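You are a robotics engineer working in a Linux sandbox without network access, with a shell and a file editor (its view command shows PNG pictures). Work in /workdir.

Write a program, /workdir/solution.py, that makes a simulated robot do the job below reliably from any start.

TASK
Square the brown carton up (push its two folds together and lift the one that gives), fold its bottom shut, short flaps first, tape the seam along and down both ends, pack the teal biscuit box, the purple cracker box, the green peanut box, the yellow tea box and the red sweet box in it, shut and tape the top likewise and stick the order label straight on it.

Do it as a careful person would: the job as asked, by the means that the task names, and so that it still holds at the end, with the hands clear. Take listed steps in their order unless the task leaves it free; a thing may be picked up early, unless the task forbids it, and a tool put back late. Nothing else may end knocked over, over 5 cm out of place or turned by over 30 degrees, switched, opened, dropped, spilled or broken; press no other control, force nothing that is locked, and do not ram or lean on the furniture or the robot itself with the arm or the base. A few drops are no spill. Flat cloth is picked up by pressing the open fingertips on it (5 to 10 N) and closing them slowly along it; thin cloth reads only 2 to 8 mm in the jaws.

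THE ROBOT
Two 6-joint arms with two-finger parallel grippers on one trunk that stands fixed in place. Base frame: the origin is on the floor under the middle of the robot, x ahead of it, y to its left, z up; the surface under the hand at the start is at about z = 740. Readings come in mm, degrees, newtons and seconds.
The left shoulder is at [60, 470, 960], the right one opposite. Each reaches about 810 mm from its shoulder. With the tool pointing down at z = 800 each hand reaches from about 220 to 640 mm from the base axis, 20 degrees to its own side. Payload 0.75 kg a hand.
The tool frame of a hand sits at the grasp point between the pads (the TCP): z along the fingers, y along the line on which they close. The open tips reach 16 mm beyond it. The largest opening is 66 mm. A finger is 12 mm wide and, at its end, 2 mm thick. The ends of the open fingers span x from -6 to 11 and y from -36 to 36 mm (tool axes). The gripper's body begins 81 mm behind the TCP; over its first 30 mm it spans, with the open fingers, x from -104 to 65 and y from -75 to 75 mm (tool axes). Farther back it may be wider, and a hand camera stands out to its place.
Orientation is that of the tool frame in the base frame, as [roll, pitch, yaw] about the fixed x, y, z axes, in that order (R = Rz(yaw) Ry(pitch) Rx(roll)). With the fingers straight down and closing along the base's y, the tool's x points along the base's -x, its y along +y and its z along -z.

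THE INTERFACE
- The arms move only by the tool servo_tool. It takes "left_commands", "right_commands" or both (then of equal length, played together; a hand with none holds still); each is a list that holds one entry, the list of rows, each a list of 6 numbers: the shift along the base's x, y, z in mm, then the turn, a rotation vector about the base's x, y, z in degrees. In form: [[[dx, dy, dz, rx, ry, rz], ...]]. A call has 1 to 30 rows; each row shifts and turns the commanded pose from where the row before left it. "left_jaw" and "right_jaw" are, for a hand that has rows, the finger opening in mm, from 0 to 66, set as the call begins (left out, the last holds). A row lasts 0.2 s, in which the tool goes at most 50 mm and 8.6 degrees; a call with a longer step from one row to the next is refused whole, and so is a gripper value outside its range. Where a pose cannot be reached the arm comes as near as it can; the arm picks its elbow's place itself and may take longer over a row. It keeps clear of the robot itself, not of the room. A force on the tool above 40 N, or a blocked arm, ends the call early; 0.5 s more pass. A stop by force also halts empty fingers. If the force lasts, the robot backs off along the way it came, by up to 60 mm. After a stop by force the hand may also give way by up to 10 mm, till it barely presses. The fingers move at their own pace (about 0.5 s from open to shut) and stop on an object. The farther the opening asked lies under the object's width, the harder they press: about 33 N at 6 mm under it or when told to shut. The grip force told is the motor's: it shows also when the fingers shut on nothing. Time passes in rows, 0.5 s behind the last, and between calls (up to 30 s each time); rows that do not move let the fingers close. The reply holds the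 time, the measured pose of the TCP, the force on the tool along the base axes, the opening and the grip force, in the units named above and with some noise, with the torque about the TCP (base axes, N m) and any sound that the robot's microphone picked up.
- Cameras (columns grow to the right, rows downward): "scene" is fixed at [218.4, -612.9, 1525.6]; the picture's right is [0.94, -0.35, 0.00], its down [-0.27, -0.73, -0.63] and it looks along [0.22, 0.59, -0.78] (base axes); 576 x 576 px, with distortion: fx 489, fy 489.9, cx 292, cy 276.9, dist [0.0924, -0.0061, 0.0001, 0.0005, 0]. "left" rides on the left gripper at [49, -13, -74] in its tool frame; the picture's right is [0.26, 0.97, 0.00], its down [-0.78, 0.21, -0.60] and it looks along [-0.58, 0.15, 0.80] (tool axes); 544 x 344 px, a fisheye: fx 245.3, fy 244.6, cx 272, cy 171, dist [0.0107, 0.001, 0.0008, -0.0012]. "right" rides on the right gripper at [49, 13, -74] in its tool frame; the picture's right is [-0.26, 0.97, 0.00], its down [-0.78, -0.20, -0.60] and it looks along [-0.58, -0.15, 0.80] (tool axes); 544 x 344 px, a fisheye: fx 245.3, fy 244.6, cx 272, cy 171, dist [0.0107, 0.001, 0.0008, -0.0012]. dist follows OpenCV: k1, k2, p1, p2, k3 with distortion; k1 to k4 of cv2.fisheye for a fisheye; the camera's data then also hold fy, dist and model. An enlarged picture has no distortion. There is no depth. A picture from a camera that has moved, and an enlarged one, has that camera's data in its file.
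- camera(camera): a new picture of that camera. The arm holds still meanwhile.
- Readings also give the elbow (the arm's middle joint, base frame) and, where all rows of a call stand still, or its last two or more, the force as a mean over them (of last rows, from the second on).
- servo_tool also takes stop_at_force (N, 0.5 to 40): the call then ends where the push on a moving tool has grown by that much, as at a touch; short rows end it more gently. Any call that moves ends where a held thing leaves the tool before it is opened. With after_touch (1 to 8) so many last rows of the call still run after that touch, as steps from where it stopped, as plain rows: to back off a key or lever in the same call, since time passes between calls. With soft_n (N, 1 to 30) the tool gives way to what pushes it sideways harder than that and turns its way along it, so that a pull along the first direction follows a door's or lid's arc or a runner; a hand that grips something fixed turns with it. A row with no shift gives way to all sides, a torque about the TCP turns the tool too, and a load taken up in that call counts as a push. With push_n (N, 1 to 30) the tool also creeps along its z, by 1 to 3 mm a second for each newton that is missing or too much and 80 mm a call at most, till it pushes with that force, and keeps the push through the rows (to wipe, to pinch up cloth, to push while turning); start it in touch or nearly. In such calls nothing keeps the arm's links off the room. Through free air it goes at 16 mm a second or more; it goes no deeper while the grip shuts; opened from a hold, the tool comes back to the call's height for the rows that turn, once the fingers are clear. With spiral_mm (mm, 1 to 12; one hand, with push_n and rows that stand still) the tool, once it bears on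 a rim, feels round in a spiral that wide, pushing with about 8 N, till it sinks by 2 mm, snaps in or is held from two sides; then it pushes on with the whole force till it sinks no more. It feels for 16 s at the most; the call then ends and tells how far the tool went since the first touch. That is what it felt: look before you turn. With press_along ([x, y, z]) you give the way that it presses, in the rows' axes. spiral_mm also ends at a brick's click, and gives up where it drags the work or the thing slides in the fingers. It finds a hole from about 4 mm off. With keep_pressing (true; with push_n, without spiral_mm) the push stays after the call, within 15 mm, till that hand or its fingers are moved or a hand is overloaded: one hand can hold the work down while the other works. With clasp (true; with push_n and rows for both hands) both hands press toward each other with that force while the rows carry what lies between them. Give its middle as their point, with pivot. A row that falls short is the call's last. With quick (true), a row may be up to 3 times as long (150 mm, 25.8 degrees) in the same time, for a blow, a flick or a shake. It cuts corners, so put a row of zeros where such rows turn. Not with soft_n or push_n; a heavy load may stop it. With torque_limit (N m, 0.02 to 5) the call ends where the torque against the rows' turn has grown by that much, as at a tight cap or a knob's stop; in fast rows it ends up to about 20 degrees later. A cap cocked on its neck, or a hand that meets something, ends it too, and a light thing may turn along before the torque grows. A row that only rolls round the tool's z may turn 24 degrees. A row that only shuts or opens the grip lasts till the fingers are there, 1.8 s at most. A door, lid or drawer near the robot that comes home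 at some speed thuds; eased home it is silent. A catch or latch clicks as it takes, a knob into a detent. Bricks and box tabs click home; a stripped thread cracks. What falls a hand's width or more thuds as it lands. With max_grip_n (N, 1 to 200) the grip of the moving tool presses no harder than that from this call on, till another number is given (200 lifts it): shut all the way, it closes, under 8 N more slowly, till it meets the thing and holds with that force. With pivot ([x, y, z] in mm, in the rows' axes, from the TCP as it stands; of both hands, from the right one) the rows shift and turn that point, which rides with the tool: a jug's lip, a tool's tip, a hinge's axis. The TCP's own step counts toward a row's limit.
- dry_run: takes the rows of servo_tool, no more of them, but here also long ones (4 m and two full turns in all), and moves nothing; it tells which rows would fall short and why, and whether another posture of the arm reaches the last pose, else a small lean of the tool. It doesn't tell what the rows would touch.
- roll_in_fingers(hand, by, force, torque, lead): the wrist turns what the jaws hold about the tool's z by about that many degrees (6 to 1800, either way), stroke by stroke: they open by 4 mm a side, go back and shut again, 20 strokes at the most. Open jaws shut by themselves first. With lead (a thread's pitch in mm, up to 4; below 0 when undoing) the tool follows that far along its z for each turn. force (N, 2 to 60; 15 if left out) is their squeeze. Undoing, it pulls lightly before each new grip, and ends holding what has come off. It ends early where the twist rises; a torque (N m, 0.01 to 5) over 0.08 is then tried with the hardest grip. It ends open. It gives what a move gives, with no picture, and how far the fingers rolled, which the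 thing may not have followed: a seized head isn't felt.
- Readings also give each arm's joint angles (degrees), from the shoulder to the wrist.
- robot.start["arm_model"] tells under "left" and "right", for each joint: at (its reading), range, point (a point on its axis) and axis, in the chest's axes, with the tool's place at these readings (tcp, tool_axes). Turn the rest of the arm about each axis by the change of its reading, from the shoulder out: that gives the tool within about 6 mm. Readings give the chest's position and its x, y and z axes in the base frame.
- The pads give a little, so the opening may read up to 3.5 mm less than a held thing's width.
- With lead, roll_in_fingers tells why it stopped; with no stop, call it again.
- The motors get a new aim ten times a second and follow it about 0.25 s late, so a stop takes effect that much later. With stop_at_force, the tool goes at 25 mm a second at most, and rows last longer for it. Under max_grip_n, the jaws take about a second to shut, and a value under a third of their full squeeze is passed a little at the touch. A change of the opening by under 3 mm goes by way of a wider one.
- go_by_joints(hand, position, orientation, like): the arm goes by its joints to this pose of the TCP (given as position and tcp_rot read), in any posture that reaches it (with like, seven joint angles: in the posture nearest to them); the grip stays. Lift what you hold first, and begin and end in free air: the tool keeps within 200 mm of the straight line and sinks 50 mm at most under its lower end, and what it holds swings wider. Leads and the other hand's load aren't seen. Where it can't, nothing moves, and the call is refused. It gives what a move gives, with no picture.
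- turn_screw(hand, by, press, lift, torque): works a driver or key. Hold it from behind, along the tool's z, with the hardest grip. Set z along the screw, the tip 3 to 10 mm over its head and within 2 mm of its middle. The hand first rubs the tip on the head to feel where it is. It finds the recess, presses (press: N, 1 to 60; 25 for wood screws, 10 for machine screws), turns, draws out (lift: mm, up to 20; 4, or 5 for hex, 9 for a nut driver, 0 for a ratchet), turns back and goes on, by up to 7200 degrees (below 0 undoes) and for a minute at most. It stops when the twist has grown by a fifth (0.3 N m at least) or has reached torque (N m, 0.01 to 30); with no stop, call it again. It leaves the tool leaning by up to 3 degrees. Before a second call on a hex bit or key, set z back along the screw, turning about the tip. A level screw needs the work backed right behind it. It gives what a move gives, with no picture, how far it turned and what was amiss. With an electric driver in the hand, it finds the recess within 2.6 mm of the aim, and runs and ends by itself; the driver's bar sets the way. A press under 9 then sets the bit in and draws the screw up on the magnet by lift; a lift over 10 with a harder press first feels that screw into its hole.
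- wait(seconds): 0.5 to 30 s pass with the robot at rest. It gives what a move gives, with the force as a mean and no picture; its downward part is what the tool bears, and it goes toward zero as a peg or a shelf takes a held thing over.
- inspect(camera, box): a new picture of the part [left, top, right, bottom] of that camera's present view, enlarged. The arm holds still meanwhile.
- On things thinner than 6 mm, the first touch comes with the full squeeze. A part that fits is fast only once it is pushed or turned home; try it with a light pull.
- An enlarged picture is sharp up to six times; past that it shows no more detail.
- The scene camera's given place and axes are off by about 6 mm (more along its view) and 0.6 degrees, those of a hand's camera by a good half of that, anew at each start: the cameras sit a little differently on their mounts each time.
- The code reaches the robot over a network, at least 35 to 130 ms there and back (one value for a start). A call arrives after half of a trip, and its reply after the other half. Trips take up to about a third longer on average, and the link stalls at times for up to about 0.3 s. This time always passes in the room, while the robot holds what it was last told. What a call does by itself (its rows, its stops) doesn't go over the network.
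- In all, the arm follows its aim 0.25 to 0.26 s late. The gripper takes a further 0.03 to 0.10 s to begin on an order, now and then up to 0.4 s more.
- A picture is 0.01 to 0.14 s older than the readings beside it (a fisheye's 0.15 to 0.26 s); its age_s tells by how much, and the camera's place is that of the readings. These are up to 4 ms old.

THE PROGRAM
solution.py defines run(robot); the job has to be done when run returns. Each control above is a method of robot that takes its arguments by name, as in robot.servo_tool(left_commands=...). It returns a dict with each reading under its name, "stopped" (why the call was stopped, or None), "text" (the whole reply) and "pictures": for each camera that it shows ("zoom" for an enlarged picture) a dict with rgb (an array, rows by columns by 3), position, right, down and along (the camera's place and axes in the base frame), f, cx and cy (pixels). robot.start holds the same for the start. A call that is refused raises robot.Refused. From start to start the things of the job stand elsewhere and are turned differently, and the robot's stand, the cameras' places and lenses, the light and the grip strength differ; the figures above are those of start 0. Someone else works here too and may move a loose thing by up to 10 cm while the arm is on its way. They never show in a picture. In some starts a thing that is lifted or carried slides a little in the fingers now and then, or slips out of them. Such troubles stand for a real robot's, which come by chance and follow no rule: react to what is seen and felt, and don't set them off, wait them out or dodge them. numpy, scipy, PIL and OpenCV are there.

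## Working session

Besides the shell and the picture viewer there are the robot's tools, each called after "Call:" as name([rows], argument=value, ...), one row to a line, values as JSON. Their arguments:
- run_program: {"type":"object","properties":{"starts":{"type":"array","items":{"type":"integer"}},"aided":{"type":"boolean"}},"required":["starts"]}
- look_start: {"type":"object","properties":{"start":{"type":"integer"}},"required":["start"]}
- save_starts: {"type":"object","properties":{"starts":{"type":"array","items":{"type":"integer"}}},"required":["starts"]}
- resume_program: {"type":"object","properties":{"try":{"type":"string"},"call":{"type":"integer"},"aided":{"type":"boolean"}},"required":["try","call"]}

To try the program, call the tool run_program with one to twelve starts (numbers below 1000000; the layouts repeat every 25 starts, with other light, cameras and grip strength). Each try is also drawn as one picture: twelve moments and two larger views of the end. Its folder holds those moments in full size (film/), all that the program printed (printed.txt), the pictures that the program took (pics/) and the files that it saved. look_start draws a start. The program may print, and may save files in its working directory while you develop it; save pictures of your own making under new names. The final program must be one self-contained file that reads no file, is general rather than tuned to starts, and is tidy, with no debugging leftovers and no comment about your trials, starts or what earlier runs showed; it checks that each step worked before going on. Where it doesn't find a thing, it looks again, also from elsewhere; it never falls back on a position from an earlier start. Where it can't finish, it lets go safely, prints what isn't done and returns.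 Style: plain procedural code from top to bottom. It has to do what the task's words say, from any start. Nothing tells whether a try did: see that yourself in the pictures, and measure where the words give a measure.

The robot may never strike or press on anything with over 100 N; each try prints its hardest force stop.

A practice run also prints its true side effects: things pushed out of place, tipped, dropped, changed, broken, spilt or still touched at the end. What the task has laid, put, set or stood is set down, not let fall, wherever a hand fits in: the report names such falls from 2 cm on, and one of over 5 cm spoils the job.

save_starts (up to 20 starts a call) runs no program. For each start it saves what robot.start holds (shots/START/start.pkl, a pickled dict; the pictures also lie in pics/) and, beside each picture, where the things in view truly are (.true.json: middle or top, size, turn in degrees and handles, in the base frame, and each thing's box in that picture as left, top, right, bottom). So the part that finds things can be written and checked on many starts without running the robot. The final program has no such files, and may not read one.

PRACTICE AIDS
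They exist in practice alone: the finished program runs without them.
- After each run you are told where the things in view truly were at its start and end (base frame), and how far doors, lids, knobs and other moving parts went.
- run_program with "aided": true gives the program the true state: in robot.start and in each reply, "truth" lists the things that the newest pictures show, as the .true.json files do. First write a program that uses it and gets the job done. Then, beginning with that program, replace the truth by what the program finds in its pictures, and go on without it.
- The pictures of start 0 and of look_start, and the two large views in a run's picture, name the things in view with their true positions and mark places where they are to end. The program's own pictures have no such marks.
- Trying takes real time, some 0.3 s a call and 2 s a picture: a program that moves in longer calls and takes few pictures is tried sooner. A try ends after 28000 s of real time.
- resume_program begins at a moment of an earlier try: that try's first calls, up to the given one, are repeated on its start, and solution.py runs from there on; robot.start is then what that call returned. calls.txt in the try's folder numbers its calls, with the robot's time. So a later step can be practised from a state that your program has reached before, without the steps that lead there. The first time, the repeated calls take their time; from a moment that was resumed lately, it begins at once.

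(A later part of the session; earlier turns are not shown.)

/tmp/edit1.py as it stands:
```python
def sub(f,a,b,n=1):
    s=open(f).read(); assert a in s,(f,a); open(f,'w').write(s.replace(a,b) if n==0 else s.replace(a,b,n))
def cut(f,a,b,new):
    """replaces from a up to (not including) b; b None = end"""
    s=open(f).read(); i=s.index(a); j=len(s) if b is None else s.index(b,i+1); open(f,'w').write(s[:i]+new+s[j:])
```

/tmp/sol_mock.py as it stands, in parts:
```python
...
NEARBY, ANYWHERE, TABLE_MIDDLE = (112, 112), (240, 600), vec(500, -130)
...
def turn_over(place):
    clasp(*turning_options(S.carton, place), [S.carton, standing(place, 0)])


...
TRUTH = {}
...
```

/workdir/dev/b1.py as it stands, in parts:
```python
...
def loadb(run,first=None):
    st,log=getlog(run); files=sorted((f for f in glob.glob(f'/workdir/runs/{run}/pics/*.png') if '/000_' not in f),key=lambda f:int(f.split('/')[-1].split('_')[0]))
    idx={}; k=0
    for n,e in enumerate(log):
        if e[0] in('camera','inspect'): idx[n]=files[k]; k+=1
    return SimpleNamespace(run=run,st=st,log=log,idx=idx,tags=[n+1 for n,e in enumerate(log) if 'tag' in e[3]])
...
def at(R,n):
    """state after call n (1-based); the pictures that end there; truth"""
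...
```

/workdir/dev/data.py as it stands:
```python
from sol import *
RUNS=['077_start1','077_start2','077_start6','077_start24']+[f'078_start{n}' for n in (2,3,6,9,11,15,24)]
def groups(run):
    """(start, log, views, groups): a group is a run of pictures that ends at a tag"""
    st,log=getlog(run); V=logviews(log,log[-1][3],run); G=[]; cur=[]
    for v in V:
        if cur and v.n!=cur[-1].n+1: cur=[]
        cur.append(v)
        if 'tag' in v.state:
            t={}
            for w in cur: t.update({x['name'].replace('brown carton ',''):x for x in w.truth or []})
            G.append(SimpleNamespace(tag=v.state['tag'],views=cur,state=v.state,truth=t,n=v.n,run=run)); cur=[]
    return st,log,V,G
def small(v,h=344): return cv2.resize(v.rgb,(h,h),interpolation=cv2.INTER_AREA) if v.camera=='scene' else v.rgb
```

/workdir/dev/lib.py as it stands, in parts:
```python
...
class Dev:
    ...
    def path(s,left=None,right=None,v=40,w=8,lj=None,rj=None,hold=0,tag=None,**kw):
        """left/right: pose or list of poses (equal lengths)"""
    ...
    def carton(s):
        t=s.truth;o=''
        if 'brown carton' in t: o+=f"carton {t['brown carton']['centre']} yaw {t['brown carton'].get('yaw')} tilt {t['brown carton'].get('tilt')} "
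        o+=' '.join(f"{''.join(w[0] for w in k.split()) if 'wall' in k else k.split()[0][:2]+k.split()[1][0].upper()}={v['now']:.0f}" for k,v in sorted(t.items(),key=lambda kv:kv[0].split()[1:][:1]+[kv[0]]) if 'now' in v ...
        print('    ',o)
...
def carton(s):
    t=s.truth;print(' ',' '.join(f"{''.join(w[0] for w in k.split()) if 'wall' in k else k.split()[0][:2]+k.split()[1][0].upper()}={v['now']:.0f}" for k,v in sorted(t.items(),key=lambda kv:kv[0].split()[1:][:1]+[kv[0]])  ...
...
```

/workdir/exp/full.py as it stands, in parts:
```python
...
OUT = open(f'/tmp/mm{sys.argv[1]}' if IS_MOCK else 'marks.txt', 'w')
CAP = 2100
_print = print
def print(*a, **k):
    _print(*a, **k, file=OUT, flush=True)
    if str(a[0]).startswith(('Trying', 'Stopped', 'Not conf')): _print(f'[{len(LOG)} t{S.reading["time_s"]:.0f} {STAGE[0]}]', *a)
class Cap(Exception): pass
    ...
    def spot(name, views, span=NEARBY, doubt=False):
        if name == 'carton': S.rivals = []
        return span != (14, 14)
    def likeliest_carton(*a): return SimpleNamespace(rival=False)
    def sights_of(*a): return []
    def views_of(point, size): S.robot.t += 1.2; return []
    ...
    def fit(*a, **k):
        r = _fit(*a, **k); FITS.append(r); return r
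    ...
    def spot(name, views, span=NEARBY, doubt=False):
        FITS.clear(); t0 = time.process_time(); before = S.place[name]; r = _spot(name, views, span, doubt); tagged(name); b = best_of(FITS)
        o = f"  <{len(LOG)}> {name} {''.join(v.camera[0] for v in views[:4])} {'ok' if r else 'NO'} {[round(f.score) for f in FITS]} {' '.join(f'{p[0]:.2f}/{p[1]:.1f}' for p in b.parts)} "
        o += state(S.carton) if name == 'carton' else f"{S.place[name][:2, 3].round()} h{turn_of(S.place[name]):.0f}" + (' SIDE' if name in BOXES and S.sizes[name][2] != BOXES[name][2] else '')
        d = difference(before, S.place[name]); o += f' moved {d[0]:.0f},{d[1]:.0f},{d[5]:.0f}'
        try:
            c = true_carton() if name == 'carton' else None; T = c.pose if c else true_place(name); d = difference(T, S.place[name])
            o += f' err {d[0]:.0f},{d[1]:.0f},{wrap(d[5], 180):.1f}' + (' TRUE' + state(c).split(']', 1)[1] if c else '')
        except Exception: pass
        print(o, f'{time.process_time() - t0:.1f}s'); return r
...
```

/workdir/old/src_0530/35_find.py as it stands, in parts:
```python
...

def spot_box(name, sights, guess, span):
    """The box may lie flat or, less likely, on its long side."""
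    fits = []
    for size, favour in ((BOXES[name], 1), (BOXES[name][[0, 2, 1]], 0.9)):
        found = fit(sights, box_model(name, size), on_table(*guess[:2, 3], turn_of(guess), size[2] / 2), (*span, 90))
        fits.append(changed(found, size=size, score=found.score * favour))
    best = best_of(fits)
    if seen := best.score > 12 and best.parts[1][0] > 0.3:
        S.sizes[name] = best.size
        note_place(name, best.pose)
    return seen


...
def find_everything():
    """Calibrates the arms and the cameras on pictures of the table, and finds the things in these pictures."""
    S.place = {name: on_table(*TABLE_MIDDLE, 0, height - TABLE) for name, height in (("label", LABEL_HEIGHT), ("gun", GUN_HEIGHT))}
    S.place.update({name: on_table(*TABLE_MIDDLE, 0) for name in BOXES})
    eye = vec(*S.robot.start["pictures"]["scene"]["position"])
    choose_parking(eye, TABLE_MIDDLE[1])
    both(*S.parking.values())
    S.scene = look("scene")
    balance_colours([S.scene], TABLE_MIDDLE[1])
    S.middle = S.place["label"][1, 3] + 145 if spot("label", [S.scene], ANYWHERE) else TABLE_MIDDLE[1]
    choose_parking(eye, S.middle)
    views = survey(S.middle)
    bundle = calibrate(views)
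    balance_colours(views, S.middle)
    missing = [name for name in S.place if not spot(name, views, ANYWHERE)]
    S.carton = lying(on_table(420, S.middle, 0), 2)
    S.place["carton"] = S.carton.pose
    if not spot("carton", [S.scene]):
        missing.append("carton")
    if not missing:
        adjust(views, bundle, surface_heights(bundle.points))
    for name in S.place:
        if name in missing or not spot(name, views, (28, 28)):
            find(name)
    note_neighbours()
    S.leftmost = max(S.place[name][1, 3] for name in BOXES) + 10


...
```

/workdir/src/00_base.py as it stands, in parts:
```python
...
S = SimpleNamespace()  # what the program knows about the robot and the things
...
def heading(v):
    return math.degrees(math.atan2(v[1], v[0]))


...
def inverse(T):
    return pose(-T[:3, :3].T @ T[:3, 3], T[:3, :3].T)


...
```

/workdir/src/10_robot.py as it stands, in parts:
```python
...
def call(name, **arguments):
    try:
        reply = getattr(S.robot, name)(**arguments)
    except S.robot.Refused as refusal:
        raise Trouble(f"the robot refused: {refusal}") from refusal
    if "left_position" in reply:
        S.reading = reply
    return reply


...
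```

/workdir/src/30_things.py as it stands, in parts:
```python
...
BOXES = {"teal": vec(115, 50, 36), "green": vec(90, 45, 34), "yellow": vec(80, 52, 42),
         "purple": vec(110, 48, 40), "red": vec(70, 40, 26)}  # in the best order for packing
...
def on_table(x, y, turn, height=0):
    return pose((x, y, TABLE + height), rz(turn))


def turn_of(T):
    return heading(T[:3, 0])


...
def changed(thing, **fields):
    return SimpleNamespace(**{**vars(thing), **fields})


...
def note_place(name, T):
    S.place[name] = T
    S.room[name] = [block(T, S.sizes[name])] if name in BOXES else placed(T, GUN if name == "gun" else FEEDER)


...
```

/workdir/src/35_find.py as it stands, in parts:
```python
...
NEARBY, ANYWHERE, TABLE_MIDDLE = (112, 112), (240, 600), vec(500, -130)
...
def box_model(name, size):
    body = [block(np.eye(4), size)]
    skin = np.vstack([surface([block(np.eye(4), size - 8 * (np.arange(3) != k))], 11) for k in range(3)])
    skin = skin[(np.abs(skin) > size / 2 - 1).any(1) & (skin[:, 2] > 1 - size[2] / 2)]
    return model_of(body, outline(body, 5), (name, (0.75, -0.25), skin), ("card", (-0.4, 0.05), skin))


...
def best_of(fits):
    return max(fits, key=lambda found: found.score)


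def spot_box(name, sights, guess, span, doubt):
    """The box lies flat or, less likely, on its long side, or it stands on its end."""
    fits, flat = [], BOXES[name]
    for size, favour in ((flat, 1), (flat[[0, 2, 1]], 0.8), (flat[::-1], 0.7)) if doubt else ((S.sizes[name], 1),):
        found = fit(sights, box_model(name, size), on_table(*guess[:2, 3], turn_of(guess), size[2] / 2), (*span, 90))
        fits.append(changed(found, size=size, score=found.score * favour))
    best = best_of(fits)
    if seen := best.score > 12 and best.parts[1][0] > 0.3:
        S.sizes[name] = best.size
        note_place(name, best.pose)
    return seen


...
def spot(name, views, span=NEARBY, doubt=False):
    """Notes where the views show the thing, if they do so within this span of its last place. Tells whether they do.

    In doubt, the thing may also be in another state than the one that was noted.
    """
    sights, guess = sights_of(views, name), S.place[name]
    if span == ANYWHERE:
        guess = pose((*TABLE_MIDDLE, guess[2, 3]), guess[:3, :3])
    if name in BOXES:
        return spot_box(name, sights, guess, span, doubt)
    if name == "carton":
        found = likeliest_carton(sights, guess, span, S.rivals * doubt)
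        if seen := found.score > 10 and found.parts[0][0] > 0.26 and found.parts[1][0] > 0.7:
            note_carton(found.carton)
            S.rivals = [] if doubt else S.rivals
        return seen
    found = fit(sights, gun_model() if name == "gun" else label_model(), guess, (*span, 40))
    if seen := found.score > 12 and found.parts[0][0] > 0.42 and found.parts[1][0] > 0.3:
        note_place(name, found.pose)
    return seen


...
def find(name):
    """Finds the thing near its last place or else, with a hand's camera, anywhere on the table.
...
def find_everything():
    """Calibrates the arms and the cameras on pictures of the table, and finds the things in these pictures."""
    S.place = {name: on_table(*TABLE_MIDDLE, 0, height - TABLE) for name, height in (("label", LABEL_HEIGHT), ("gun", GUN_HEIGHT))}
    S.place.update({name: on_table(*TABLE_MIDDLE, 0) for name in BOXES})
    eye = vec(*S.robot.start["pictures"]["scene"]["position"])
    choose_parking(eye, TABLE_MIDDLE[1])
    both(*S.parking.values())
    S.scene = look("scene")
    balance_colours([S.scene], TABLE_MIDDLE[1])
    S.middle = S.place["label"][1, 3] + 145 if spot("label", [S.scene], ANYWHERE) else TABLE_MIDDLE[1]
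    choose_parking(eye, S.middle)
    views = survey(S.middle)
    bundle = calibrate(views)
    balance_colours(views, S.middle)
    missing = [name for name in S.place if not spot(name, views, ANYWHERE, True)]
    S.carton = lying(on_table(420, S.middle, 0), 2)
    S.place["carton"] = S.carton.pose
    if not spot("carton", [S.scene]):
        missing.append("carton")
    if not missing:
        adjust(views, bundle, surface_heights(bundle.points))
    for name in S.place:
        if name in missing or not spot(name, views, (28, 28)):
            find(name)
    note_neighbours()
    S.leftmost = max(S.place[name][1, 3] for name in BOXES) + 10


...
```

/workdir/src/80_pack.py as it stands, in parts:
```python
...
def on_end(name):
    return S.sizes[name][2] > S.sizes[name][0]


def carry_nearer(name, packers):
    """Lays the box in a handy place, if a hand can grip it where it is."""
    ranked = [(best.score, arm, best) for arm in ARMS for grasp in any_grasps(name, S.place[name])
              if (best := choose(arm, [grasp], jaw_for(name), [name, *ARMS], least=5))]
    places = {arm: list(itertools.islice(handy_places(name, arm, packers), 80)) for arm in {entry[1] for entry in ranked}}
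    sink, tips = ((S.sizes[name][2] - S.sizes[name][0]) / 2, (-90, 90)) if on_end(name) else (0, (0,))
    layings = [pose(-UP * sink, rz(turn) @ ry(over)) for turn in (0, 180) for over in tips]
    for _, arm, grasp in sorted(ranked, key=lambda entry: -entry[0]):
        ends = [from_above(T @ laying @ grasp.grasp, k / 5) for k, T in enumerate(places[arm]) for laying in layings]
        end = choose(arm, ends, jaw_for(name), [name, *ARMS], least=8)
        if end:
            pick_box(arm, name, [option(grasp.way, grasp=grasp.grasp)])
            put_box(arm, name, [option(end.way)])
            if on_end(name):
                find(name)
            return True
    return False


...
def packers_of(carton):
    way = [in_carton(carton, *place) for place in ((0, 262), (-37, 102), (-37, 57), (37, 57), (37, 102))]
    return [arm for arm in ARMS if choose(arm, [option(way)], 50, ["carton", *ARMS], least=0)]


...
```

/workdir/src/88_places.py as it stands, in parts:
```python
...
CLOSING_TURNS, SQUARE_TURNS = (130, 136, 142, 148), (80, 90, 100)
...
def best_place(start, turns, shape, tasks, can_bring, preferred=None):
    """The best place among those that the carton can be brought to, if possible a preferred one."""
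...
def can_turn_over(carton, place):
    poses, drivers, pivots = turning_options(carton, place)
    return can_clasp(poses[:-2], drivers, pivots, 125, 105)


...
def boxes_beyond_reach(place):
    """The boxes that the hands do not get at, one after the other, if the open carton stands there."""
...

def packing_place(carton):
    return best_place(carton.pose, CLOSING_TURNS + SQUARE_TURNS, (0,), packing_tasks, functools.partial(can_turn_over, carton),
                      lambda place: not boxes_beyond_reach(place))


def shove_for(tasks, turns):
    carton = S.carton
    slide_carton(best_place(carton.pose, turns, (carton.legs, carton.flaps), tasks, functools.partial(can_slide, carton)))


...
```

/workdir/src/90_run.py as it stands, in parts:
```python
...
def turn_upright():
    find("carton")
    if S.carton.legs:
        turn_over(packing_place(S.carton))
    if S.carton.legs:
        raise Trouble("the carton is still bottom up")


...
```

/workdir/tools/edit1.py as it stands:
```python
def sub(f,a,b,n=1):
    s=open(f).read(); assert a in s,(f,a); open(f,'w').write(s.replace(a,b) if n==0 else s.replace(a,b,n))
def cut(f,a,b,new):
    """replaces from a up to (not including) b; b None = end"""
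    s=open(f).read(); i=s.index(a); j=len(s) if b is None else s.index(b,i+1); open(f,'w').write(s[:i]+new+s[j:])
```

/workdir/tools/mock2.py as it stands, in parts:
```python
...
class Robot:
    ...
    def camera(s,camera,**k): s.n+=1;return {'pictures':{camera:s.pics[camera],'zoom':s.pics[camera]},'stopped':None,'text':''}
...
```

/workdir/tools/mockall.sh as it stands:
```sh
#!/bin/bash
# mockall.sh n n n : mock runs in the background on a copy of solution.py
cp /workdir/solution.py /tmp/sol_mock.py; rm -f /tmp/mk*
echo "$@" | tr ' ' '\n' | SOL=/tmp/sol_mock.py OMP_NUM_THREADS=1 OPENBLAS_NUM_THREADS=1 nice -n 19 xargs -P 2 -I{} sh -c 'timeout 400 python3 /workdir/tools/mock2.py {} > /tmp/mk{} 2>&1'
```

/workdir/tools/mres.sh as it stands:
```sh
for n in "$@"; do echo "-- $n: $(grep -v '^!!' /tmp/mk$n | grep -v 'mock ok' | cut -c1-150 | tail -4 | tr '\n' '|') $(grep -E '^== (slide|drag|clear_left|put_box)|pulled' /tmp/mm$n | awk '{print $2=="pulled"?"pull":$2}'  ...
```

```bash
cd /workdir && cat > /tmp/e4.py <<'EOF'
exec(open('/workdir/tools/edit1.py').read())
f='src/88_places.py'
sub(f,'''def packing_place(carton):
    return best_place(carton.pose, CLOSING_TURNS + SQUARE_TURNS, (0,), packing_tasks, functools.partial(can_turn_over, carton),
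                      lambda place: not boxes_beyond_reach(place))
''','''def turning_tasks(carton):
    yield 20 if can_turn_over(carton, carton.pose) else -math.inf


def packing_place(carton):
    return best_place(carton.pose, CLOSING_TURNS + SQUARE_TURNS, (0,), packing_tasks, functools.partial(can_turn_over, carton),
                      lambda place: not boxes_beyond_reach(place))
''')
f='src/90_run.py'
sub(f,'''        turn_over(packing_place(S.carton))
''','''        try:
            place = packing_place(S.carton)
        except Trouble:
            shove_for(turning_tasks, (90, 110))
            place = packing_place(S.carton)
        turn_over(place)
''')
f='exp/full.py'
sub(f,'CAP = 2100','CAP = 1500')
sub(f,"    def likeliest_carton(*a): return SimpleNamespace(rival=False)\n","")
sub(f,"(' SIDE' if name in BOXES and S.sizes[name][2] != BOXES[name][2] else '')","((' END' if on_end(name) else ' SIDE') if name in BOXES and S.sizes[name][2] != BOXES[name][2] else '')")
sub(f,"b = best_of(FITS)\n","b = max(FITS, key=lambda f: (f.pose is S.place[name], f.score))\n")
EOF
python3 /tmp/e4.py; grep -n "yellow" runs/080_start107/marks.txt | cut -c1-170 | head -30; cat > /tmp/t7.py <<'EOF'
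import sys; sys.path.insert(0,'/workdir/dev')
from b1 import *
import collections; C=collections.Counter()
for run in sys.argv[1:]:
    R=loadb(run)
    for n in R.tags:
        name=R.log[n-1][3]['tag']
        if name not in BOXES or n<29: continue
        V=at(R,n)
        if not V or len(V)>3: continue
        t=next((v for k,v in TRUTH.items() if k.startswith(name) and k.endswith('box')),None)
        if not t: continue
        ok=spot(name,V,NEARBY,True); st='end' if on_end(name) else 'side' if S.sizes[name][2]!=BOXES[name][2] else 'flat'
        h=2*(t['centre'][2]-740); tr='end' if h>60 else 'flat' if abs(h-BOXES[name][2])<4 else 'side'
        C[tr,st if ok else 'no']+=1
        if tr!=st or tr!='flat' or not ok: print(run,n,name,''.join(v.camera[0] for v in V),ok,st,'true',tr,round(h),np.round(S.place[name][:2,3]-t['centre'][:2]))
print(C)
EOF
export OMP_NUM_THREADS=1 OPENBLAS_NUM_THREADS=1; (timeout 500 python3 /tmp/t7.py 080_start104 080_start105 080_start107 080_start110 079_start100 > /tmp/b1.txt 2>&1 &); timeout 500 python3 /tmp/t7.py 079_start{106,108,109,118,119,123} ; cat /tmp/b1.txt
```

```text
7:  <27> yellow lrlr ok [660, 392] 0.60/6.2 0.78/5.2 0.42/5.2 [671. 128.] h-57 moved 171,258,-57 err -0,2,-0.5 2.3s
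15:  <27> yellow lrlr ok [678] 0.62/6.2 0.78/5.2 0.42/5.2 [671. 127.] h-57 moved 0,-1,0 err 0,1,-0.5 0.3s
195:== pick_box ['left', 'yellow'] call 386 t 702 cpu 110
196:  <390> yellow sl ok [149] 0.72/1.2 0.83/1.0 0.35/1.0 [670. 128.] h-57 moved -1,0,0 err -1,2,-0.5 0.4s
199:== put_box ['left', 'yellow'] call 395 t 714 cpu 110
202:== put_box ['left', 'yellow'] call 397 t 717 cpu 110
204:== pick_box ['left', 'yellow'] call 406 t 729 cpu 111
205:  <410> yellow sl ok [151] 0.74/1.2 0.82/1.0 0.35/1.0 [672. 126.] h-56 moved 2,-2,1 err -1,1,-0.5 0.4s
208:== put_box ['left', 'yellow'] call 415 t 741 cpu 111
211:== put_box ['left', 'yellow'] call 417 t 744 cpu 111
213:== pick_box ['left', 'yellow'] call 426 t 756 cpu 112
214:  <430> yellow sl ok [151] 0.74/1.2 0.82/1.0 0.35/1.0 [673. 126.] h-55 moved 1,0,1 err -1,0,-0.4 0.4s
217:== put_box ['left', 'yellow'] call 437 t 770 cpu 112
221:== put_box ['left', 'yellow'] call 439 t 774 cpu 113
223:== pick_box ['left', 'yellow'] call 448 t 786 cpu 113
224:  <452> yellow sl ok [33] 0.30/0.7 0.72/0.6 0.41/0.6 [588. 210.] h-106 moved -85,84,-50 err 34,16,-40.6 0.4s
225:Trying again: the yellow box is not where it was.
228:== pick_box ['left', 'yellow'] call 457 t 800 cpu 114
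229:  <461> yellow sl ok [63] 0.27/1.0 0.80/0.8 0.30/0.8 [567. 221.] h-108 moved -22,11,-2 err 13,27,-42.7 0.4s
231:Trying again: the fingers missed the yellow box.
233:  <475> yellow s ok [79, 84] 0.52/0.8 0.90/0.6 0.21/0.6 [559. 216.] h-111 moved -7,-5,-3 err 9,31,-84.8 0.4s
235:== pick_box ['left', 'yellow'] call 475 t 822 cpu 115
236:  <479> yellow sl ok [76] 0.37/1.0 0.80/0.8 0.27/0.8 [559. 215.] h-111 moved -0,-1,0 err 9,30,-84.8 0.4s
238:Trying again: the fingers missed the yellow box.
240:  <491> yellow s ok [80, 86] 0.56/0.8 0.89/0.6 0.22/0.6 [555. 217.] h-109 moved -4,2,2 err 9,31,-75.7 0.4s
242:== pick_box ['left', 'yellow'] call 491 t 844 cpu 116
243:  <495> yellow sl ok [77] 0.39/1.0 0.78/0.8 0.29/0.8 [555. 217.] h-109 moved 0,0,0 err 9,31,-75.7 0.4s
245:Trying again: the fingers missed the yellow box.
247:  <506> yellow s ok [81, 87] 0.59/0.8 0.87/0.6 0.25/0.6 [551. 220.] h-107 moved -4,3,2 err 9,33,-76.6 0.3s
249:== pick_box ['left', 'yellow'] call 506 t 865 cpu 117
079_start123 539 green s False flat true flat 34 [-3.  1.]
079_start123 545 green s False flat true flat 34 [-3.  2.]
079_start123 553 green sr False flat true flat 34 [-4.  2.]
079_start123 561 green sr False flat true flat 34 [-3.  2.]
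079_start123 567 green s False flat true flat 34 [-4.  2.]
079_start123 573 green s False flat true flat 34 [-3.  2.]
079_start123 579 green s False flat true flat 34 [-4.  2.]
079_start123 585 green s False flat true flat 34 [-4.  2.]
079_start123 591 green s False flat true flat 34 [-3.  2.]
079_start123 597 green s False flat true flat 34 [-4.  2.]
079_start123 603 green s False flat true flat 34 [-3.  2.]
Counter({('flat', 'flat'): 57, ('flat', 'no'): 11})
```

```bash
cd /workdir && sleep 20; cat /tmp/b1.txt; cat > /tmp/t8.py <<'EOF'
import sys; sys.path.insert(0,'/workdir/dev')
from b1 import *
R=loadb('080_start107'); V=at(R,475); S.reading=[e[2] for e in R.log[:475] if 'left_position' in e[2]][-1]
print(spot('yellow',V,NEARBY,True),S.sizes['yellow'],S.place['yellow'][:3,3],turn_of(S.place['yellow']),[ (k,v) for k,v in TRUTH.items() if k.startswith('yellow')])
def pick_box(arm,name,o): print('pick',arm,o[0].way[1].round(2)); S.held=o[0].grasp
def put_box(arm,name,o): print('put',arm,o[0].way[1].round(2)); print((o[0].way[1]@inverse(S.held)).round(2))
import b1,sol
sol.pick_box=pick_box; sol.put_box=put_box; sol.find=lambda n:None
t=time.time(); print(carry_nearer('yellow',packers_of(S.carton)),time.time()-t)
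EOF
timeout 300 python3 /tmp/t8.py
```

```text
080_start107 452 yellow sl True end true end 80 [ 0. -1.]
080_start107 461 yellow sl True end true end 80 [ 0. -0.]
080_start107 475 yellow s True end true end 80 [1. 1.]
080_start107 479 yellow sl True end true end 80 [1. 1.]
080_start107 491 yellow s True end true end 80 [0. 0.]
080_start107 495 yellow sl True end true end 80 [1. 1.]
080_start107 506 yellow s True flat true end 80 [ 9. 33.]
080_start107 510 yellow sl True end true end 80 [0. 2.]
080_start107 520 yellow s True flat true end 80 [ 8. 33.]
080_start107 524 yellow sl True end true end 80 [0. 1.]
080_start107 536 yellow s True end true end 80 [-0. -0.]
080_start107 540 yellow sl True end true end 80 [0. 0.]
079_start100 434 yellow s False flat true flat 42 [-3. -4.]
079_start100 441 yellow s False flat true flat 42 [-4. -4.]
079_start100 447 yellow s False flat true flat 42 [-4. -4.]
079_start100 453 yellow s False flat true flat 42 [-4. -4.]
079_start100 459 yellow s False flat true flat 42 [-4. -5.]
079_start100 465 yellow s False flat true flat 42 [-4. -4.]
079_start100 471 yellow s False flat true flat 42 [-4. -4.]
079_start100 477 yellow s False flat true flat 42 [-4. -4.]
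079_start100 483 yellow s False flat true flat 42 [-4. -4.]
079_start100 490 yellow s False flat true flat 42 [-4. -4.]
079_start100 496 yellow s False flat true flat 42 [-4. -4.]
079_start100 502 yellow s False flat true flat 42 [-4. -4.]
079_start100 509 yellow s False flat true flat 42 [-4. -4.]
079_start100 515 yellow s False flat true flat 42 [-4. -4.]
Counter({('flat', 'flat'): 49, ('flat', 'no'): 14, ('end', 'end'): 10, ('end', 'flat'): 2})
True [42. 52. 80.] [550.7 185.7 780. ] 144.87461312830646 [('yellow tea box', {'name': 'yellow tea box', 'centre': [550.0, 185.0, 780.0], 'size': [80.0, 52.0, 42.0], 'yaw': 154.0, 'tilt': 90, 'foot_top_z': [740.0, 820.0]})]
pick left [[ -0.7   0.6   0.5 545.1]
 [  0.5   0.8  -0.3 189.7]
 [ -0.6   0.   -0.8 820.7]
 [  0.    0.    0.    1. ]]
put left [[  0.6  -0.1   0.8 374.5]
 [ -0.1  -1.   -0.1 268.6]
 [  0.8  -0.   -0.6 767.9]
 [  0.    0.    0.    1. ]]
[[  0.    0.1  -1.  415. ]
 [ -0.    1.    0.1 265. ]
 [  1.    0.    0.  761. ]
 [  0.    0.    0.    1. ]]
True 0.852790355682373
```

```bash
cd /workdir && cat > /tmp/e5.py <<'EOF'
exec(open('/workdir/tools/edit1.py').read())
f='src/35_find.py'
cut(f,'def spot_box','    best = best_of(fits)','''def spot_box(name, sights, guess, span):
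    """The box lies flat or on its long side, or it stands on its end; most likely as it did before."""
    fits = []
    for size in BOXES[name][[[0, 1, 2], [0, 2, 1], [2, 1, 0]]]:
        found = fit(sights, box_model(name, size), on_table(*guess[:2, 3], turn_of(guess), size[2] / 2), (*span, 90))
        fits.append(changed(found, size=size, score=found.score * (1 if (size == S.sizes[name]).all() else 0.77)))
''')
sub(f,'spot_box(name, sights, guess, span, doubt)','spot_box(name, sights, guess, span)')
sub(f,'In doubt, the thing may also be in another state than the one that was noted.','In doubt, the carton may also be in one of the rival states.')
sub(f,'if not spot(name, views, ANYWHERE, True)]','if not spot(name, views, ANYWHERE)]')
f='src/80_pack.py'
sub(f,'''            if on_end(name):
                find(name)
''','''            if on_end(name):
                S.sizes[name] = BOXES[name]
                note_place(name, on_table(*S.place[name][:2, 3], heading(S.place[name][:3, 2]), BOXES[name][2] / 2))
''')
EOF
python3 /tmp/e5.py; python3 tools/build.py exp/full.py; tools/mockall.sh 12 13 14 16 17 20 21 22 24 4; tools/mres.sh 12 13 14 16 17 20 21 22 24 4
```

```text
-- 12: end 923.2 cpu 43 in smooth_label|  1 drag_tube 5 put_box 1 slide_carton 
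-- 13: end 956.2 cpu 45 in smooth_label|  1 drag_tube 2 pull 4 put_box 1 slide_carton 
-- 14: end 878.4 cpu 45 in smooth_label|  3 put_box 2 slide_carton 
-- 16: end 847.2 cpu 48 in smooth_label|  1 pull 2 put_box 2 slide_carton 
-- 17: end 936.6 cpu 51 in smooth_label|  3 pull 4 put_box 1 slide_carton 
-- 20: end 871.8 cpu 53 in smooth_label|  1 drag_tube 1 pull 2 put_box 2 slide_carton 
-- 21: end 830.0 cpu 38 in smooth_label|  2 pull 2 slide_carton 
-- 22: end 843.2 cpu 37 in smooth_label|  1 drag_tube 1 put_box 2 slide_carton 
-- 24: end 854.2 cpu 63 in smooth_label|  1 clear_left_fold 1 pull 1 put_box 2 slide_carton 
-- 4: end 844.8 cpu 31 in smooth_label|  1 put_box 2 slide_carton 
```

Call:
run_program(starts=[137,138,139,141,142,145,146,147,149,129,130,132], aided=true)

```text
start 137: the program ran to its end; ended at 1286 s after 748 calls; force stops 0; side effects: none; picture: runs/081_start137/film.png
truly, at the start (base frame, mm): brown carton middle [362.0, -67.0, 742.0], turned -91.0 degrees; teal biscuit box middle [362.0, 116.0, 758.0], turned 13.0 degrees; brown carton inside top [312.0, -66.0, 818.0], turned -91.0 degrees; purple cracker box middle [422.0, 207.0, 760.0], turned 167.0 degrees; green peanut box middle [627.0, 143.0, 757.0], turned 106.0 degrees; yellow tea box middle [529.0, 117.0, 761.0], turned -172.0 degrees; red sweet box middle [556.0, -36.0, 753.0], turned -58.0 degrees; order label middle [616.0, -258.0, 815.0], turned -90.0 degrees; brown carton left wall middle [362.0, -32.0, 748.0], turned to 2.0 degrees (shut 90.0, open 0.0); brown carton left bottom flap middle [272.0, -30.0, 748.0], turned to 0.0 degrees (shut 90.0, open 0.0); brown carton left top flap middle [452.0, -34.0, 748.0], turned to 0.0 degrees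 (shut 90.0, open 0.0); brown carton front bottom flap middle [268.0, -65.0, 742.0], turned to 0.0 degrees (shut 90.0, open 0.0); brown carton front top flap middle [455.0, -69.0, 742.0], turned to 0.0 degrees (shut 90.0, open 0.0); brown carton back bottom flap middle [265.0, -215.0, 751.0], turned to 0.0 degrees (shut 90.0, open 0.0); brown carton back wall middle [359.0, -217.0, 751.0], turned to 178.0 degrees (shut 90.0, open 0.0); brown carton right bottom flap middle [268.0, -250.0, 744.0], turned to -0.0 degrees (shut 90.0, open 0.0)
truly, at the end (base frame, mm): brown carton middle [492.0, -49.0, 797.0], turned -71.0 degrees; teal biscuit box middle [451.0, -155.0, 765.0], turned -159.0 degrees; order label middle [385.0, -91.0, 855.0], turned 18.0 degrees; brown carton right top flap middle [442.0, -147.0, 849.0], turned to 90.3 degrees (shut 90.0, open 0.0); brown carton back top flap middle [385.0, -92.0, 853.0], turned to 90.2 degrees (shut 90.0, open 0.0); brown carton right wall middle [456.0, -183.0, 797.0], turned to 87.5 degrees (shut 90.0, open 0.0); blue towel middle [385.0, -645.0, 767.0], its own corners [[467.0, -612.0, 768.0], [392.0, -666.0, 752.0], [437.0, -732.0, 756.0], [357.0, -568.0, 748.0]], 21% lying open; brown carton back wall middle [348.0, -104.0, 797.0], turned to 92.5 degrees (shut 90.0, open 0.0); white tray middle [389.0, -640.0, 754.0], turned -90.0 degrees; red tape gun middle [518.0, -430.0, 769.0], turned 11.0 degrees; brown carton right bottom flap middle [442.0, -147.0, 745.0], turned to 89.7 degrees (shut 90.0, open 0.0); brown carton front top flap middle [456.0, -61.0, 853.0], turned to 90.3 degrees (shut 90.0, open 0.0); yellow collar middle [547.0, -563.0, 762.0], turned 90.0 degrees; brown carton back bottom flap middle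 [385.0, -92.0, 742.0], turned to 90.0 degrees (shut 90.0, open 0.0)
truly, parts that move: brown carton left wall turns from 90 (shut) to 0 (open) degrees: 2 at the start, 2 to 92.9 on the way, 87.5 at the end; brown carton left bottom flap turns from 90 (shut) to 0 (open) degrees: 0 at the start, 0 to 155.9 on the way, 89.7 at the end; brown carton left top flap turns from 90 (shut) to 0 (open) degrees: 0 at the start, 0 to 152.4 on the way, 92 at the end; brown carton front bottom flap turns from 90 (shut) to 0 (open) degrees: 0 at the start, 0 to 90.4 on the way, 90 at the end; brown carton front top flap turns from 90 (shut) to 0 (open) degrees: 0 at the start, 0 to 90.4 on the way, 90.3 at the end; brown carton back bottom flap turns from 90 (shut) to 0 (open) degrees: 0 at the start, -9.3 to 90.4 on the way, 90 at the end; brown carton back wall turns from 90 (shut) to 0 (open) degrees: 178 at the start, 45 to 178 on the way, 92.5 at the end; brown carton right bottom flap turns from 90 (shut) to 0 (open) degrees: -0 at the start, -0 to 156.1 on the way, 89.7 at the end
end 1285.1 cpu 151 in smooth_label

start 138: the program ran to its end; ended at 1234 s after 655 calls; force stops 0; side effects: none; picture: runs/081_start138/film.png
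truly, at the start (base frame, mm): brown carton middle [419.0, -159.0, 742.0], turned -89.0 degrees; teal biscuit box middle [435.0, 18.0, 758.0], turned 0.0 degrees; brown carton inside top [369.0, -160.0, 818.0], turned -89.0 degrees; purple cracker box middle [403.0, 111.0, 760.0], turned -15.0 degrees; green peanut box middle [631.0, 95.0, 757.0], turned -106.0 degrees; yellow tea box middle [668.0, -180.0, 761.0], turned -98.0 degrees; red sweet box middle [536.0, 52.0, 753.0], turned -91.0 degrees; order label middle [626.0, -325.0, 815.0], turned -97.0 degrees; brown carton back wall middle [421.0, -309.0, 751.0], turned to 178.0 degrees (shut 90.0, open 0.0); brown carton right wall middle [421.0, -345.0, 744.0], turned to 2.0 degrees (shut 90.0, open 0.0); brown carton back bottom flap middle [327.0, -310.0, 751.0], turned to 0.0 degrees (shut 90.0, open 0.0); brown carton right bottom flap middle [331.0, -345.0, 744.0], turned to -0.0 degrees (shut 90.0, open 0.0); brown carton back top flap middle [514.0, -308.0, 751.0], turned to 0.0 degrees (shut 90.0, open 0.0); brown carton right top flap middle [511.0, -343.0, 744.0], turned to -0.0 degrees (shut 90.0, open 0.0); red tape gun middle [454.0, -528.0, 769.0], turned 1.0 degrees; brown carton front bottom flap middle [325.0, -160.0, 742.0], turned to 0.0 degrees (shut 90.0, open 0.0)
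truly, at the end (base frame, mm): brown carton middle [470.0, -149.0, 797.0], turned -56.0 degrees; teal biscuit box middle [458.0, -255.0, 765.0], turned -151.0 degrees; purple cracker box middle [406.0, -170.0, 766.0], turned -149.0 degrees; green peanut box middle [631.0, 95.0, 757.0], turned -106.0 degrees; yellow tea box middle [668.0, -180.0, 761.0], turned -98.0 degrees; red sweet box middle [536.0, 52.0, 753.0], turned -91.0 degrees; order label middle [626.0, -325.0, 815.0], turned -97.0 degrees; brown carton back top flap middle [347.0, -241.0, 891.0], turned to 1.0 degrees (shut 90.0, open 0.0); brown carton back wall middle [347.0, -241.0, 797.0], turned to 92.4 degrees (shut 90.0, open 0.0); brown carton left top flap middle [345.0, -103.0, 887.0], turned to 0.0 degrees (shut 90.0, open 0.0); brown carton right top flap middle [472.0, -287.0, 887.0], turned to -0.0 degrees (shut 90.0, open 0.0); brown carton back bottom flap middle [378.0, -219.0, 742.0], turned to 90.2 degrees (shut 90.0, open 0.0); brown carton front top flap middle [470.0, -149.0, 891.0], turned to 0.3 degrees (shut 90.0, open 0.0); brown carton left wall middle [345.0, -103.0, 797.0], turned to 87.6 degrees (shut 90.0, open 0.0); brown carton right wall middle [471.0, -287.0, 797.0], turned to 87.6 degrees (shut 90.0, open 0.0); brown carton front bottom flap middle [438.0, -171.0, 742.0], turned to 90.2 degrees (shut 90.0, open 0.0)
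truly, parts that move: brown carton back wall turns from 90 (shut) to 0 (open) degrees: 178 at the start, 45 to 178 on the way, 92.4 at the end; brown carton right wall turns from 90 (shut) to 0 (open) degrees: 2 at the start, 2 to 135 on the way, 87.6 at the end; brown carton back bottom flap turns from 90 (shut) to 0 (open) degrees: 0 at the start, -7.3 to 90.4 on the way, 90.2 at the end; brown carton right bottom flap turns from 90 (shut) to 0 (open) degrees: -0 at the start, -0 to 154.5 on the way, 89.9 at the end; brown carton back top flap turns from 90 (shut) to 0 (open) degrees: 0 at the start, -1.4 to 11.6 on the way, 1 at the end; brown carton right top flap turns from 90 (shut) to 0 (open) degrees: -0 at the start, -0 to -0 on the way, -0 at the end; brown carton front bottom flap turns from 90 (shut) to 0 (open) degrees: 0 at the start, 0 to 90.4 on the way, 90.2 at the end; brown carton left bottom flap turns from 90 (shut) to 0 (open) degrees: 0 at the start, 0 to 156.8 on the way, 89.9 at the end
[286 t540 pick_box] Trying again: the teal box is not where it was.
[373 t668 pull_nearer] Trying again: the green box is not where it was.
[399 t721 peer] Trying again: the green box was not found.
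[422 t768 peer] Trying again: the green box was not found.
[445 t815 peer] Trying again: the green box was not found.
[468 t861 peer] Trying again: the green box was not found.
[491 t908 peer] Trying again: the green box was not found.
[514 t954 peer] Trying again: the green box was not found.
[537 t1000 peer] Trying again: the green box was not found.
[560 t1047 peer] Trying again: the green box was not found.
[583 t1093 peer] Trying again: the green box was not found.
[606 t1140 peer] Trying again: the green box was not found.
[629 t1186 peer] Trying again: the green box was not found.
[652 t1231 peer] Stopped: the green box was not found. Not done: packing the boxes, shutting and taping its top, labelling it.
end 1233.9 cpu 191 in recover

start 139: the program ran to its end; ended at 1095 s after 535 calls; force stops 1, the hardest at 46 N; side effects: order sweets on the floor; green peanut box was let fall 3 cm into its place; picture: runs/081_start139/film.png
truly, at the start (base frame, mm): brown carton middle [406.0, -42.0, 742.0], turned -106.0 degrees; teal biscuit box middle [354.0, 167.0, 758.0], turned -3.0 degrees; brown carton inside top [358.0, -29.0, 818.0], turned -106.0 degrees; purple cracker box middle [379.0, 253.0, 760.0], turned 11.0 degrees; green peanut box middle [602.0, 85.0, 757.0], turned 175.0 degrees; yellow tea box middle [520.0, 167.0, 761.0], turned 166.0 degrees; red sweet box middle [653.0, 234.0, 753.0], turned -80.0 degrees; order label middle [619.0, -205.0, 815.0], turned -97.0 degrees; brown carton back bottom flap middle [275.0, -161.0, 751.0], turned to 0.0 degrees (shut 90.0, open 0.0); brown carton back wall middle [366.0, -187.0, 751.0], turned to 178.0 degrees (shut 90.0, open 0.0); brown carton front bottom flap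 middle [316.0, -17.0, 742.0], turned to 0.0 degrees (shut 90.0, open 0.0); brown carton left bottom flap middle [329.0, 16.0, 748.0], turned to 0.0 degrees (shut 90.0, open 0.0); brown carton left wall middle [415.0, -8.0, 748.0], turned to 2.0 degrees (shut 90.0, open 0.0); brown carton back top flap middle [456.0, -212.0, 751.0], turned to 0.0 degrees (shut 90.0, open 0.0); brown carton front top flap middle [496.0, -68.0, 742.0], turned to 0.0 degrees (shut 90.0, open 0.0); brown carton left top flap middle [502.0, -33.0, 748.0], turned to 0.0 degrees (shut 90.0, open 0.0)
truly, at the end (base frame, mm): brown carton middle [457.0, 81.0, 797.0], turned -66.0 degrees; teal biscuit box middle [427.0, -26.0, 765.0], turned 25.0 degrees; brown carton inside top [387.0, 50.0, 748.0], turned -66.0 degrees; purple cracker box middle [407.0, 24.0, 767.0], turned -156.0 degrees; green peanut box middle [368.0, 131.0, 764.0], turned -157.0 degrees; yellow tea box middle [397.0, 88.0, 768.0], turned -157.0 degrees; order label middle [619.0, -205.0, 815.0], turned -97.0 degrees; brown carton left top flap middle [343.0, 149.0, 887.0], turned to 0.9 degrees (shut 90.0, open 0.0); blue towel middle [385.0, -595.0, 767.0], its own corners [[467.0, -562.0, 768.0], [392.0, -616.0, 752.0], [437.0, -682.0, 756.0], [357.0, -518.0, 748.0]], 21% lying open; brown carton left wall middle [343.0, 149.0, 797.0], turned to 87.5 degrees (shut 90.0, open 0.0); white tray middle [389.0, -590.0, 754.0], turned -90.0 degrees; brown carton back top flap middle [320.0, 13.0, 891.0], turned to 0.9 degrees (shut 90.0, open 0.0); red tape gun middle [492.0, -381.0, 769.0], turned -4.0 degrees; brown carton front top flap middle [457.0, 81.0, 891.0], turned to 1.3 degrees (shut 90.0, open 0.0); brown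 carton left bottom flap middle [360.0, 115.0, 746.0], turned to 89.8 degrees (shut 90.0, open 0.0); yellow collar middle [547.0, -513.0, 762.0], turned 90.0 degrees
truly, parts that move: brown carton back bottom flap turns from 90 (shut) to 0 (open) degrees: 0 at the start, -8.5 to 90.5 on the way, 90.1 at the end; brown carton back wall turns from 90 (shut) to 0 (open) degrees: 178 at the start, 45 to 178 on the way, 92.5 at the end; brown carton front bottom flap turns from 90 (shut) to 0 (open) degrees: 0 at the start, 0 to 90.5 on the way, 90.2 at the end; brown carton left bottom flap turns from 90 (shut) to 0 (open) degrees: 0 at the start, 0 to 158.3 on the way, 89.8 at the end; brown carton left wall turns from 90 (shut) to 0 (open) degrees: 2 at the start, 2 to 89.5 on the way, 87.5 at the end; brown carton back top flap turns from 90 (shut) to 0 (open) degrees: 0 at the start, -1.1 to 6.6 on the way, 0.9 at the end; brown carton front top flap turns from 90 (shut) to 0 (open) degrees: 0 at the start, 0 to 2.5 on the way, 1.3 at the end; brown carton left top flap turns from 90 (shut) to 0 (open) degrees: 0 at the start, 0 to 11.2 on the way, 0.9 at the end
[279 t556 pick_box] Trying again: the left arm was stopped: stopped in row 2 (left hand): the force on the tool passed its limit at 46 N (the readings are from after the stop); the commanded pose is now the measured one.
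[300 t581 pick_box] Trying again: the left hand cannot get at the carton.
[510 t930 best_place] Trying again: there is no good place for the carton.
[512 t946 best_place] Trying again: there is no good place for the carton.
[514 t960 best_place] Trying again: there is no good place for the carton.
[516 t974 best_place] Trying again: there is no good place for the carton.
[518 t988 best_place] Trying again: there is no good place for the carton.
[520 t1002 best_place] Trying again: there is no good place for the carton.
[522 t1017 best_place] Trying again: there is no good place for the carton.
[524 t1032 best_place] Trying again: there is no good place for the carton.
[526 t1046 best_place] Trying again: there is no good place for the carton.
[528 t1059 best_place] Trying again: there is no good place for the carton.
[530 t1070 best_place] Trying again: there is no good place for the carton.
[532 t1083 best_place] Stopped: there is no good place for the carton. Not done: packing the boxes, shutting and taping its top, labelling it.
end 1095.2 cpu 333 in recover

start 141: the program ran to its end; ended at 1501 s after 851 calls; force stops 0; side effects: none; picture: runs/081_start141/film.png
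truly, at the start (base frame, mm): brown carton middle [371.0, -7.0, 742.0], turned -88.0 degrees; teal biscuit box middle [328.0, 166.0, 758.0], turned -4.0 degrees; brown carton inside top [321.0, -9.0, 818.0], turned -88.0 degrees; purple cracker box middle [336.0, 264.0, 760.0], turned 1.0 degrees; green peanut box middle [578.0, 98.0, 757.0], turned -130.0 degrees; yellow tea box middle [555.0, 230.0, 761.0], turned 33.0 degrees; red sweet box middle [694.0, 201.0, 753.0], turned 122.0 degrees; order label middle [640.0, -134.0, 815.0], turned -93.0 degrees; brown carton back wall middle [377.0, -157.0, 751.0], turned to 178.0 degrees (shut 90.0, open 0.0); brown carton back bottom flap middle [283.0, -161.0, 751.0], turned to 0.0 degrees (shut 90.0, open 0.0); brown carton front bottom flap middle [277.0, -11.0, 742.0], turned to 0.0 degrees (shut 90.0, open 0.0); brown carton left wall middle [370.0, 28.0, 748.0], turned to 2.0 degrees (shut 90.0, open 0.0); brown carton left bottom flap middle [280.0, 24.0, 748.0], turned to 0.0 degrees (shut 90.0, open 0.0); brown carton back top flap middle [470.0, -154.0, 751.0], turned to 0.0 degrees (shut 90.0, open 0.0); brown carton front top flap middle [465.0, -4.0, 742.0], turned to 0.0 degrees (shut 90.0, open 0.0); brown carton left top flap middle [459.0, 31.0, 748.0], turned to 0.0 degrees (shut 90.0, open 0.0)
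truly, at the end (base frame, mm): brown carton middle [448.0, -13.0, 797.0], turned -94.0 degrees; teal biscuit box middle [379.0, 20.0, 765.0], turned 175.0 degrees; purple cracker box middle [384.0, 71.0, 767.0], turned -5.0 degrees; green peanut box middle [384.0, -38.0, 763.0], turned 175.0 degrees; yellow tea box middle [389.0, -96.0, 768.0], turned -1.0 degrees; red sweet box middle [399.0, -13.0, 794.0], turned -2.0 degrees; order label middle [640.0, -134.0, 815.0], turned -93.0 degrees; brown carton left top flap middle [378.0, 100.0, 887.0], turned to -0.0 degrees (shut 90.0, open 0.0); blue towel middle [386.0, -595.0, 767.0], its own corners [[467.0, -562.0, 768.0], [392.0, -616.0, 752.0], [437.0, -682.0, 756.0], [357.0, -518.0, 748.0]], 21% lying open; white tray middle [389.0, -590.0, 754.0], turned -90.0 degrees; brown carton left wall middle [378.0, 100.0, 797.0], turned to 87.5 degrees (shut 90.0, open 0.0); brown carton right top flap middle [363.0, -122.0, 887.0], turned to 0.8 degrees (shut 90.0, open 0.0); brown carton front top flap middle [447.0, -13.0, 891.0], turned to 1.3 degrees (shut 90.0, open 0.0); yellow collar middle [547.0, -513.0, 762.0], turned 90.0 degrees; brown carton left bottom flap middle [377.0, 62.0, 746.0], turned to 89.9 degrees (shut 90.0, open 0.0); red tape gun middle [526.0, -366.0, 769.0], turned -11.0 degrees
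truly, parts that move: brown carton back wall turns from 90 (shut) to 0 (open) degrees: 178 at the start, 45 to 178 on the way, 92.5 at the end; brown carton back bottom flap turns from 90 (shut) to 0 (open) degrees: 0 at the start, -9.8 to 90.4 on the way, 90.2 at the end; brown carton front bottom flap turns from 90 (shut) to 0 (open) degrees: 0 at the start, -7.8 to 90.4 on the way, 90.2 at the end; brown carton left wall turns from 90 (shut) to 0 (open) degrees: 2 at the start, 2 to 90.8 on the way, 87.5 at the end; brown carton left bottom flap turns from 90 (shut) to 0 (open) degrees: 0 at the start, 0 to 155.8 on the way, 89.9 at the end; brown carton back top flap turns from 90 (shut) to 0 (open) degrees: 0 at the start, -0.9 to 9.8 on the way, 0.3 at the end; brown carton front top flap turns from 90 (shut) to 0 (open) degrees: 0 at the start, 0 to 7.5 on the way, 1.3 at the end; brown carton left top flap turns from 90 (shut) to 0 (open) degrees: 0 at the start, 0 to 0 on the way, -0 at the end
[434 t776 slide_carton] Trying again: the carton is not where it was.
[459 t819 slide_carton] Trying again: the carton is not where it was.
[484 t865 slide_carton] Trying again: the carton is not where it was.
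[509 t907 slide_carton] Trying again: the carton is not where it was.
[534 t953 slide_carton] Trying again: the carton is not where it was.
[559 t996 slide_carton] Trying again: the carton is not where it was.
[584 t1039 slide_carton] Trying again: the carton is not where it was.
[609 t1082 slide_carton] Trying again: the carton is not where it was.
[634 t1126 slide_carton] Trying again: the carton is not where it was.
[659 t1169 slide_carton] Trying again: the carton is not where it was.
[684 t1210 slide_carton] Trying again: the carton is not where it was.
[709 t1252 slide_carton] Trying again: the carton is not where it was.
[734 t1293 slide_carton] Trying again: the carton is not where it was.
[759 t1336 slide_carton] Trying again: the carton is not where it was.
[784 t1378 slide_carton] Trying again: the carton is not where it was.
[809 t1423 slide_carton] Trying again: the carton is not where it was.
[834 t1466 slide_carton] Trying again: the carton is not where it was.
FAILED in slide_carton call 850 t 1500.8 Cap()

start 142: the program ran to its end; ended at 1391 s after 730 calls; force stops 0; side effects: order tea on the floor; green peanut box was let fall 3 cm into its place; picture: runs/081_start142/film.png
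truly, at the start (base frame, mm): brown carton middle [438.0, -146.0, 742.0], turned -87.0 degrees; teal biscuit box middle [351.0, 69.0, 758.0], turned 5.0 degrees; brown carton inside top [388.0, -148.0, 818.0], turned -87.0 degrees; purple cracker box middle [324.0, 168.0, 760.0], turned 4.0 degrees; green peanut box middle [540.0, 26.0, 757.0], turned 15.0 degrees; yellow tea box middle [672.0, 147.0, 761.0], turned 80.0 degrees; red sweet box middle [564.0, 116.0, 753.0], turned 43.0 degrees; order label middle [627.0, -228.0, 815.0], turned -97.0 degrees; brown carton back bottom flap middle [351.0, -300.0, 751.0], turned to 0.0 degrees (shut 90.0, open 0.0); brown carton back wall middle [444.0, -296.0, 751.0], turned to 178.0 degrees (shut 90.0, open 0.0); brown carton right bottom flap middle [356.0, -335.0, 744.0], turned to -0.0 degrees (shut 90.0, open 0.0); brown carton front bottom flap middle [344.0, -150.0, 742.0], turned to 0.0 degrees (shut 90.0, open 0.0); brown carton right wall middle [446.0, -331.0, 744.0], turned to 2.0 degrees (shut 90.0, open 0.0); brown carton left bottom flap middle [346.0, -115.0, 748.0], turned to 0.0 degrees (shut 90.0, open 0.0); brown carton left wall middle [436.0, -111.0, 748.0], turned to 2.0 degrees (shut 90.0, open 0.0); brown carton back top flap middle [538.0, -292.0, 751.0], turned to 0.0 degrees (shut 90.0, open 0.0)
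truly, at the end (base frame, mm): brown carton middle [442.0, -105.0, 797.0], turned -51.0 degrees; teal biscuit box middle [434.0, -220.0, 765.0], turned 40.0 degrees; purple cracker box middle [336.0, -81.0, 767.0], turned -140.0 degrees; green peanut box middle [370.0, -119.0, 764.0], turned -140.0 degrees; red sweet box middle [564.0, 116.0, 753.0], turned 43.0 degrees; order label middle [627.0, -228.0, 815.0], turned -97.0 degrees; brown carton back top flap middle [324.0, -203.0, 891.0], turned to 0.6 degrees (shut 90.0, open 0.0); brown carton back wall middle [324.0, -203.0, 797.0], turned to 91.2 degrees (shut 90.0, open 0.0); brown carton left top flap middle [313.0, -67.0, 887.0], turned to 0.5 degrees (shut 90.0, open 0.0); brown carton right top flap middle [452.0, -241.0, 887.0], turned to 0.2 degrees (shut 90.0, open 0.0); brown carton left wall middle [313.0, -67.0, 797.0], turned to 88.8 degrees (shut 90.0, open 0.0); brown carton back bottom flap middle [353.0, -179.0, 742.0], turned to 90.2 degrees (shut 90.0, open 0.0); brown carton front top flap middle [442.0, -105.0, 891.0], turned to 0.4 degrees (shut 90.0, open 0.0); brown carton right wall middle [452.0, -242.0, 797.0], turned to 88.8 degrees (shut 90.0, open 0.0)
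truly, parts that move: brown carton back bottom flap turns from 90 (shut) to 0 (open) degrees: 0 at the start, -6 to 90.4 on the way, 90.2 at the end; brown carton back wall turns from 90 (shut) to 0 (open) degrees: 178 at the start, 45 to 178 on the way, 91.2 at the end; brown carton right bottom flap turns from 90 (shut) to 0 (open) degrees: -0 at the start, -0 to 153.2 on the way, 89.9 at the end; brown carton front bottom flap turns from 90 (shut) to 0 (open) degrees: 0 at the start, 0 to 90.4 on the way, 90.2 at the end; brown carton right wall turns from 90 (shut) to 0 (open) degrees: 2 at the start, 2 to 135 on the way, 88.8 at the end; brown carton left bottom flap turns from 90 (shut) to 0 (open) degrees: 0 at the start, 0 to 148.9 on the way, 89.9 at the end; brown carton left wall turns from 90 (shut) to 0 (open) degrees: 2 at the start, 2 to 92.6 on the way, 88.8 at the end; brown carton back top flap turns from 90 (shut) to 0 (open) degrees: 0 at the start, -1.1 to 11.3 on the way, 0.6 at the end
[267 t538 pick_box] Trying again: the fingers missed the teal box.
[451 t817 peer] Trying again: the yellow box was not found.
[474 t865 peer] Trying again: the yellow box was not found.
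[497 t912 peer] Trying again: the yellow box was not found.
[520 t960 peer] Trying again: the yellow box was not found.
[543 t1007 peer] Trying again: the yellow box was not found.
[566 t1055 peer] Trying again: the yellow box was not found.
[589 t1103 peer] Trying again: the yellow box was not found.
[612 t1149 peer] Trying again: the yellow box was not found.
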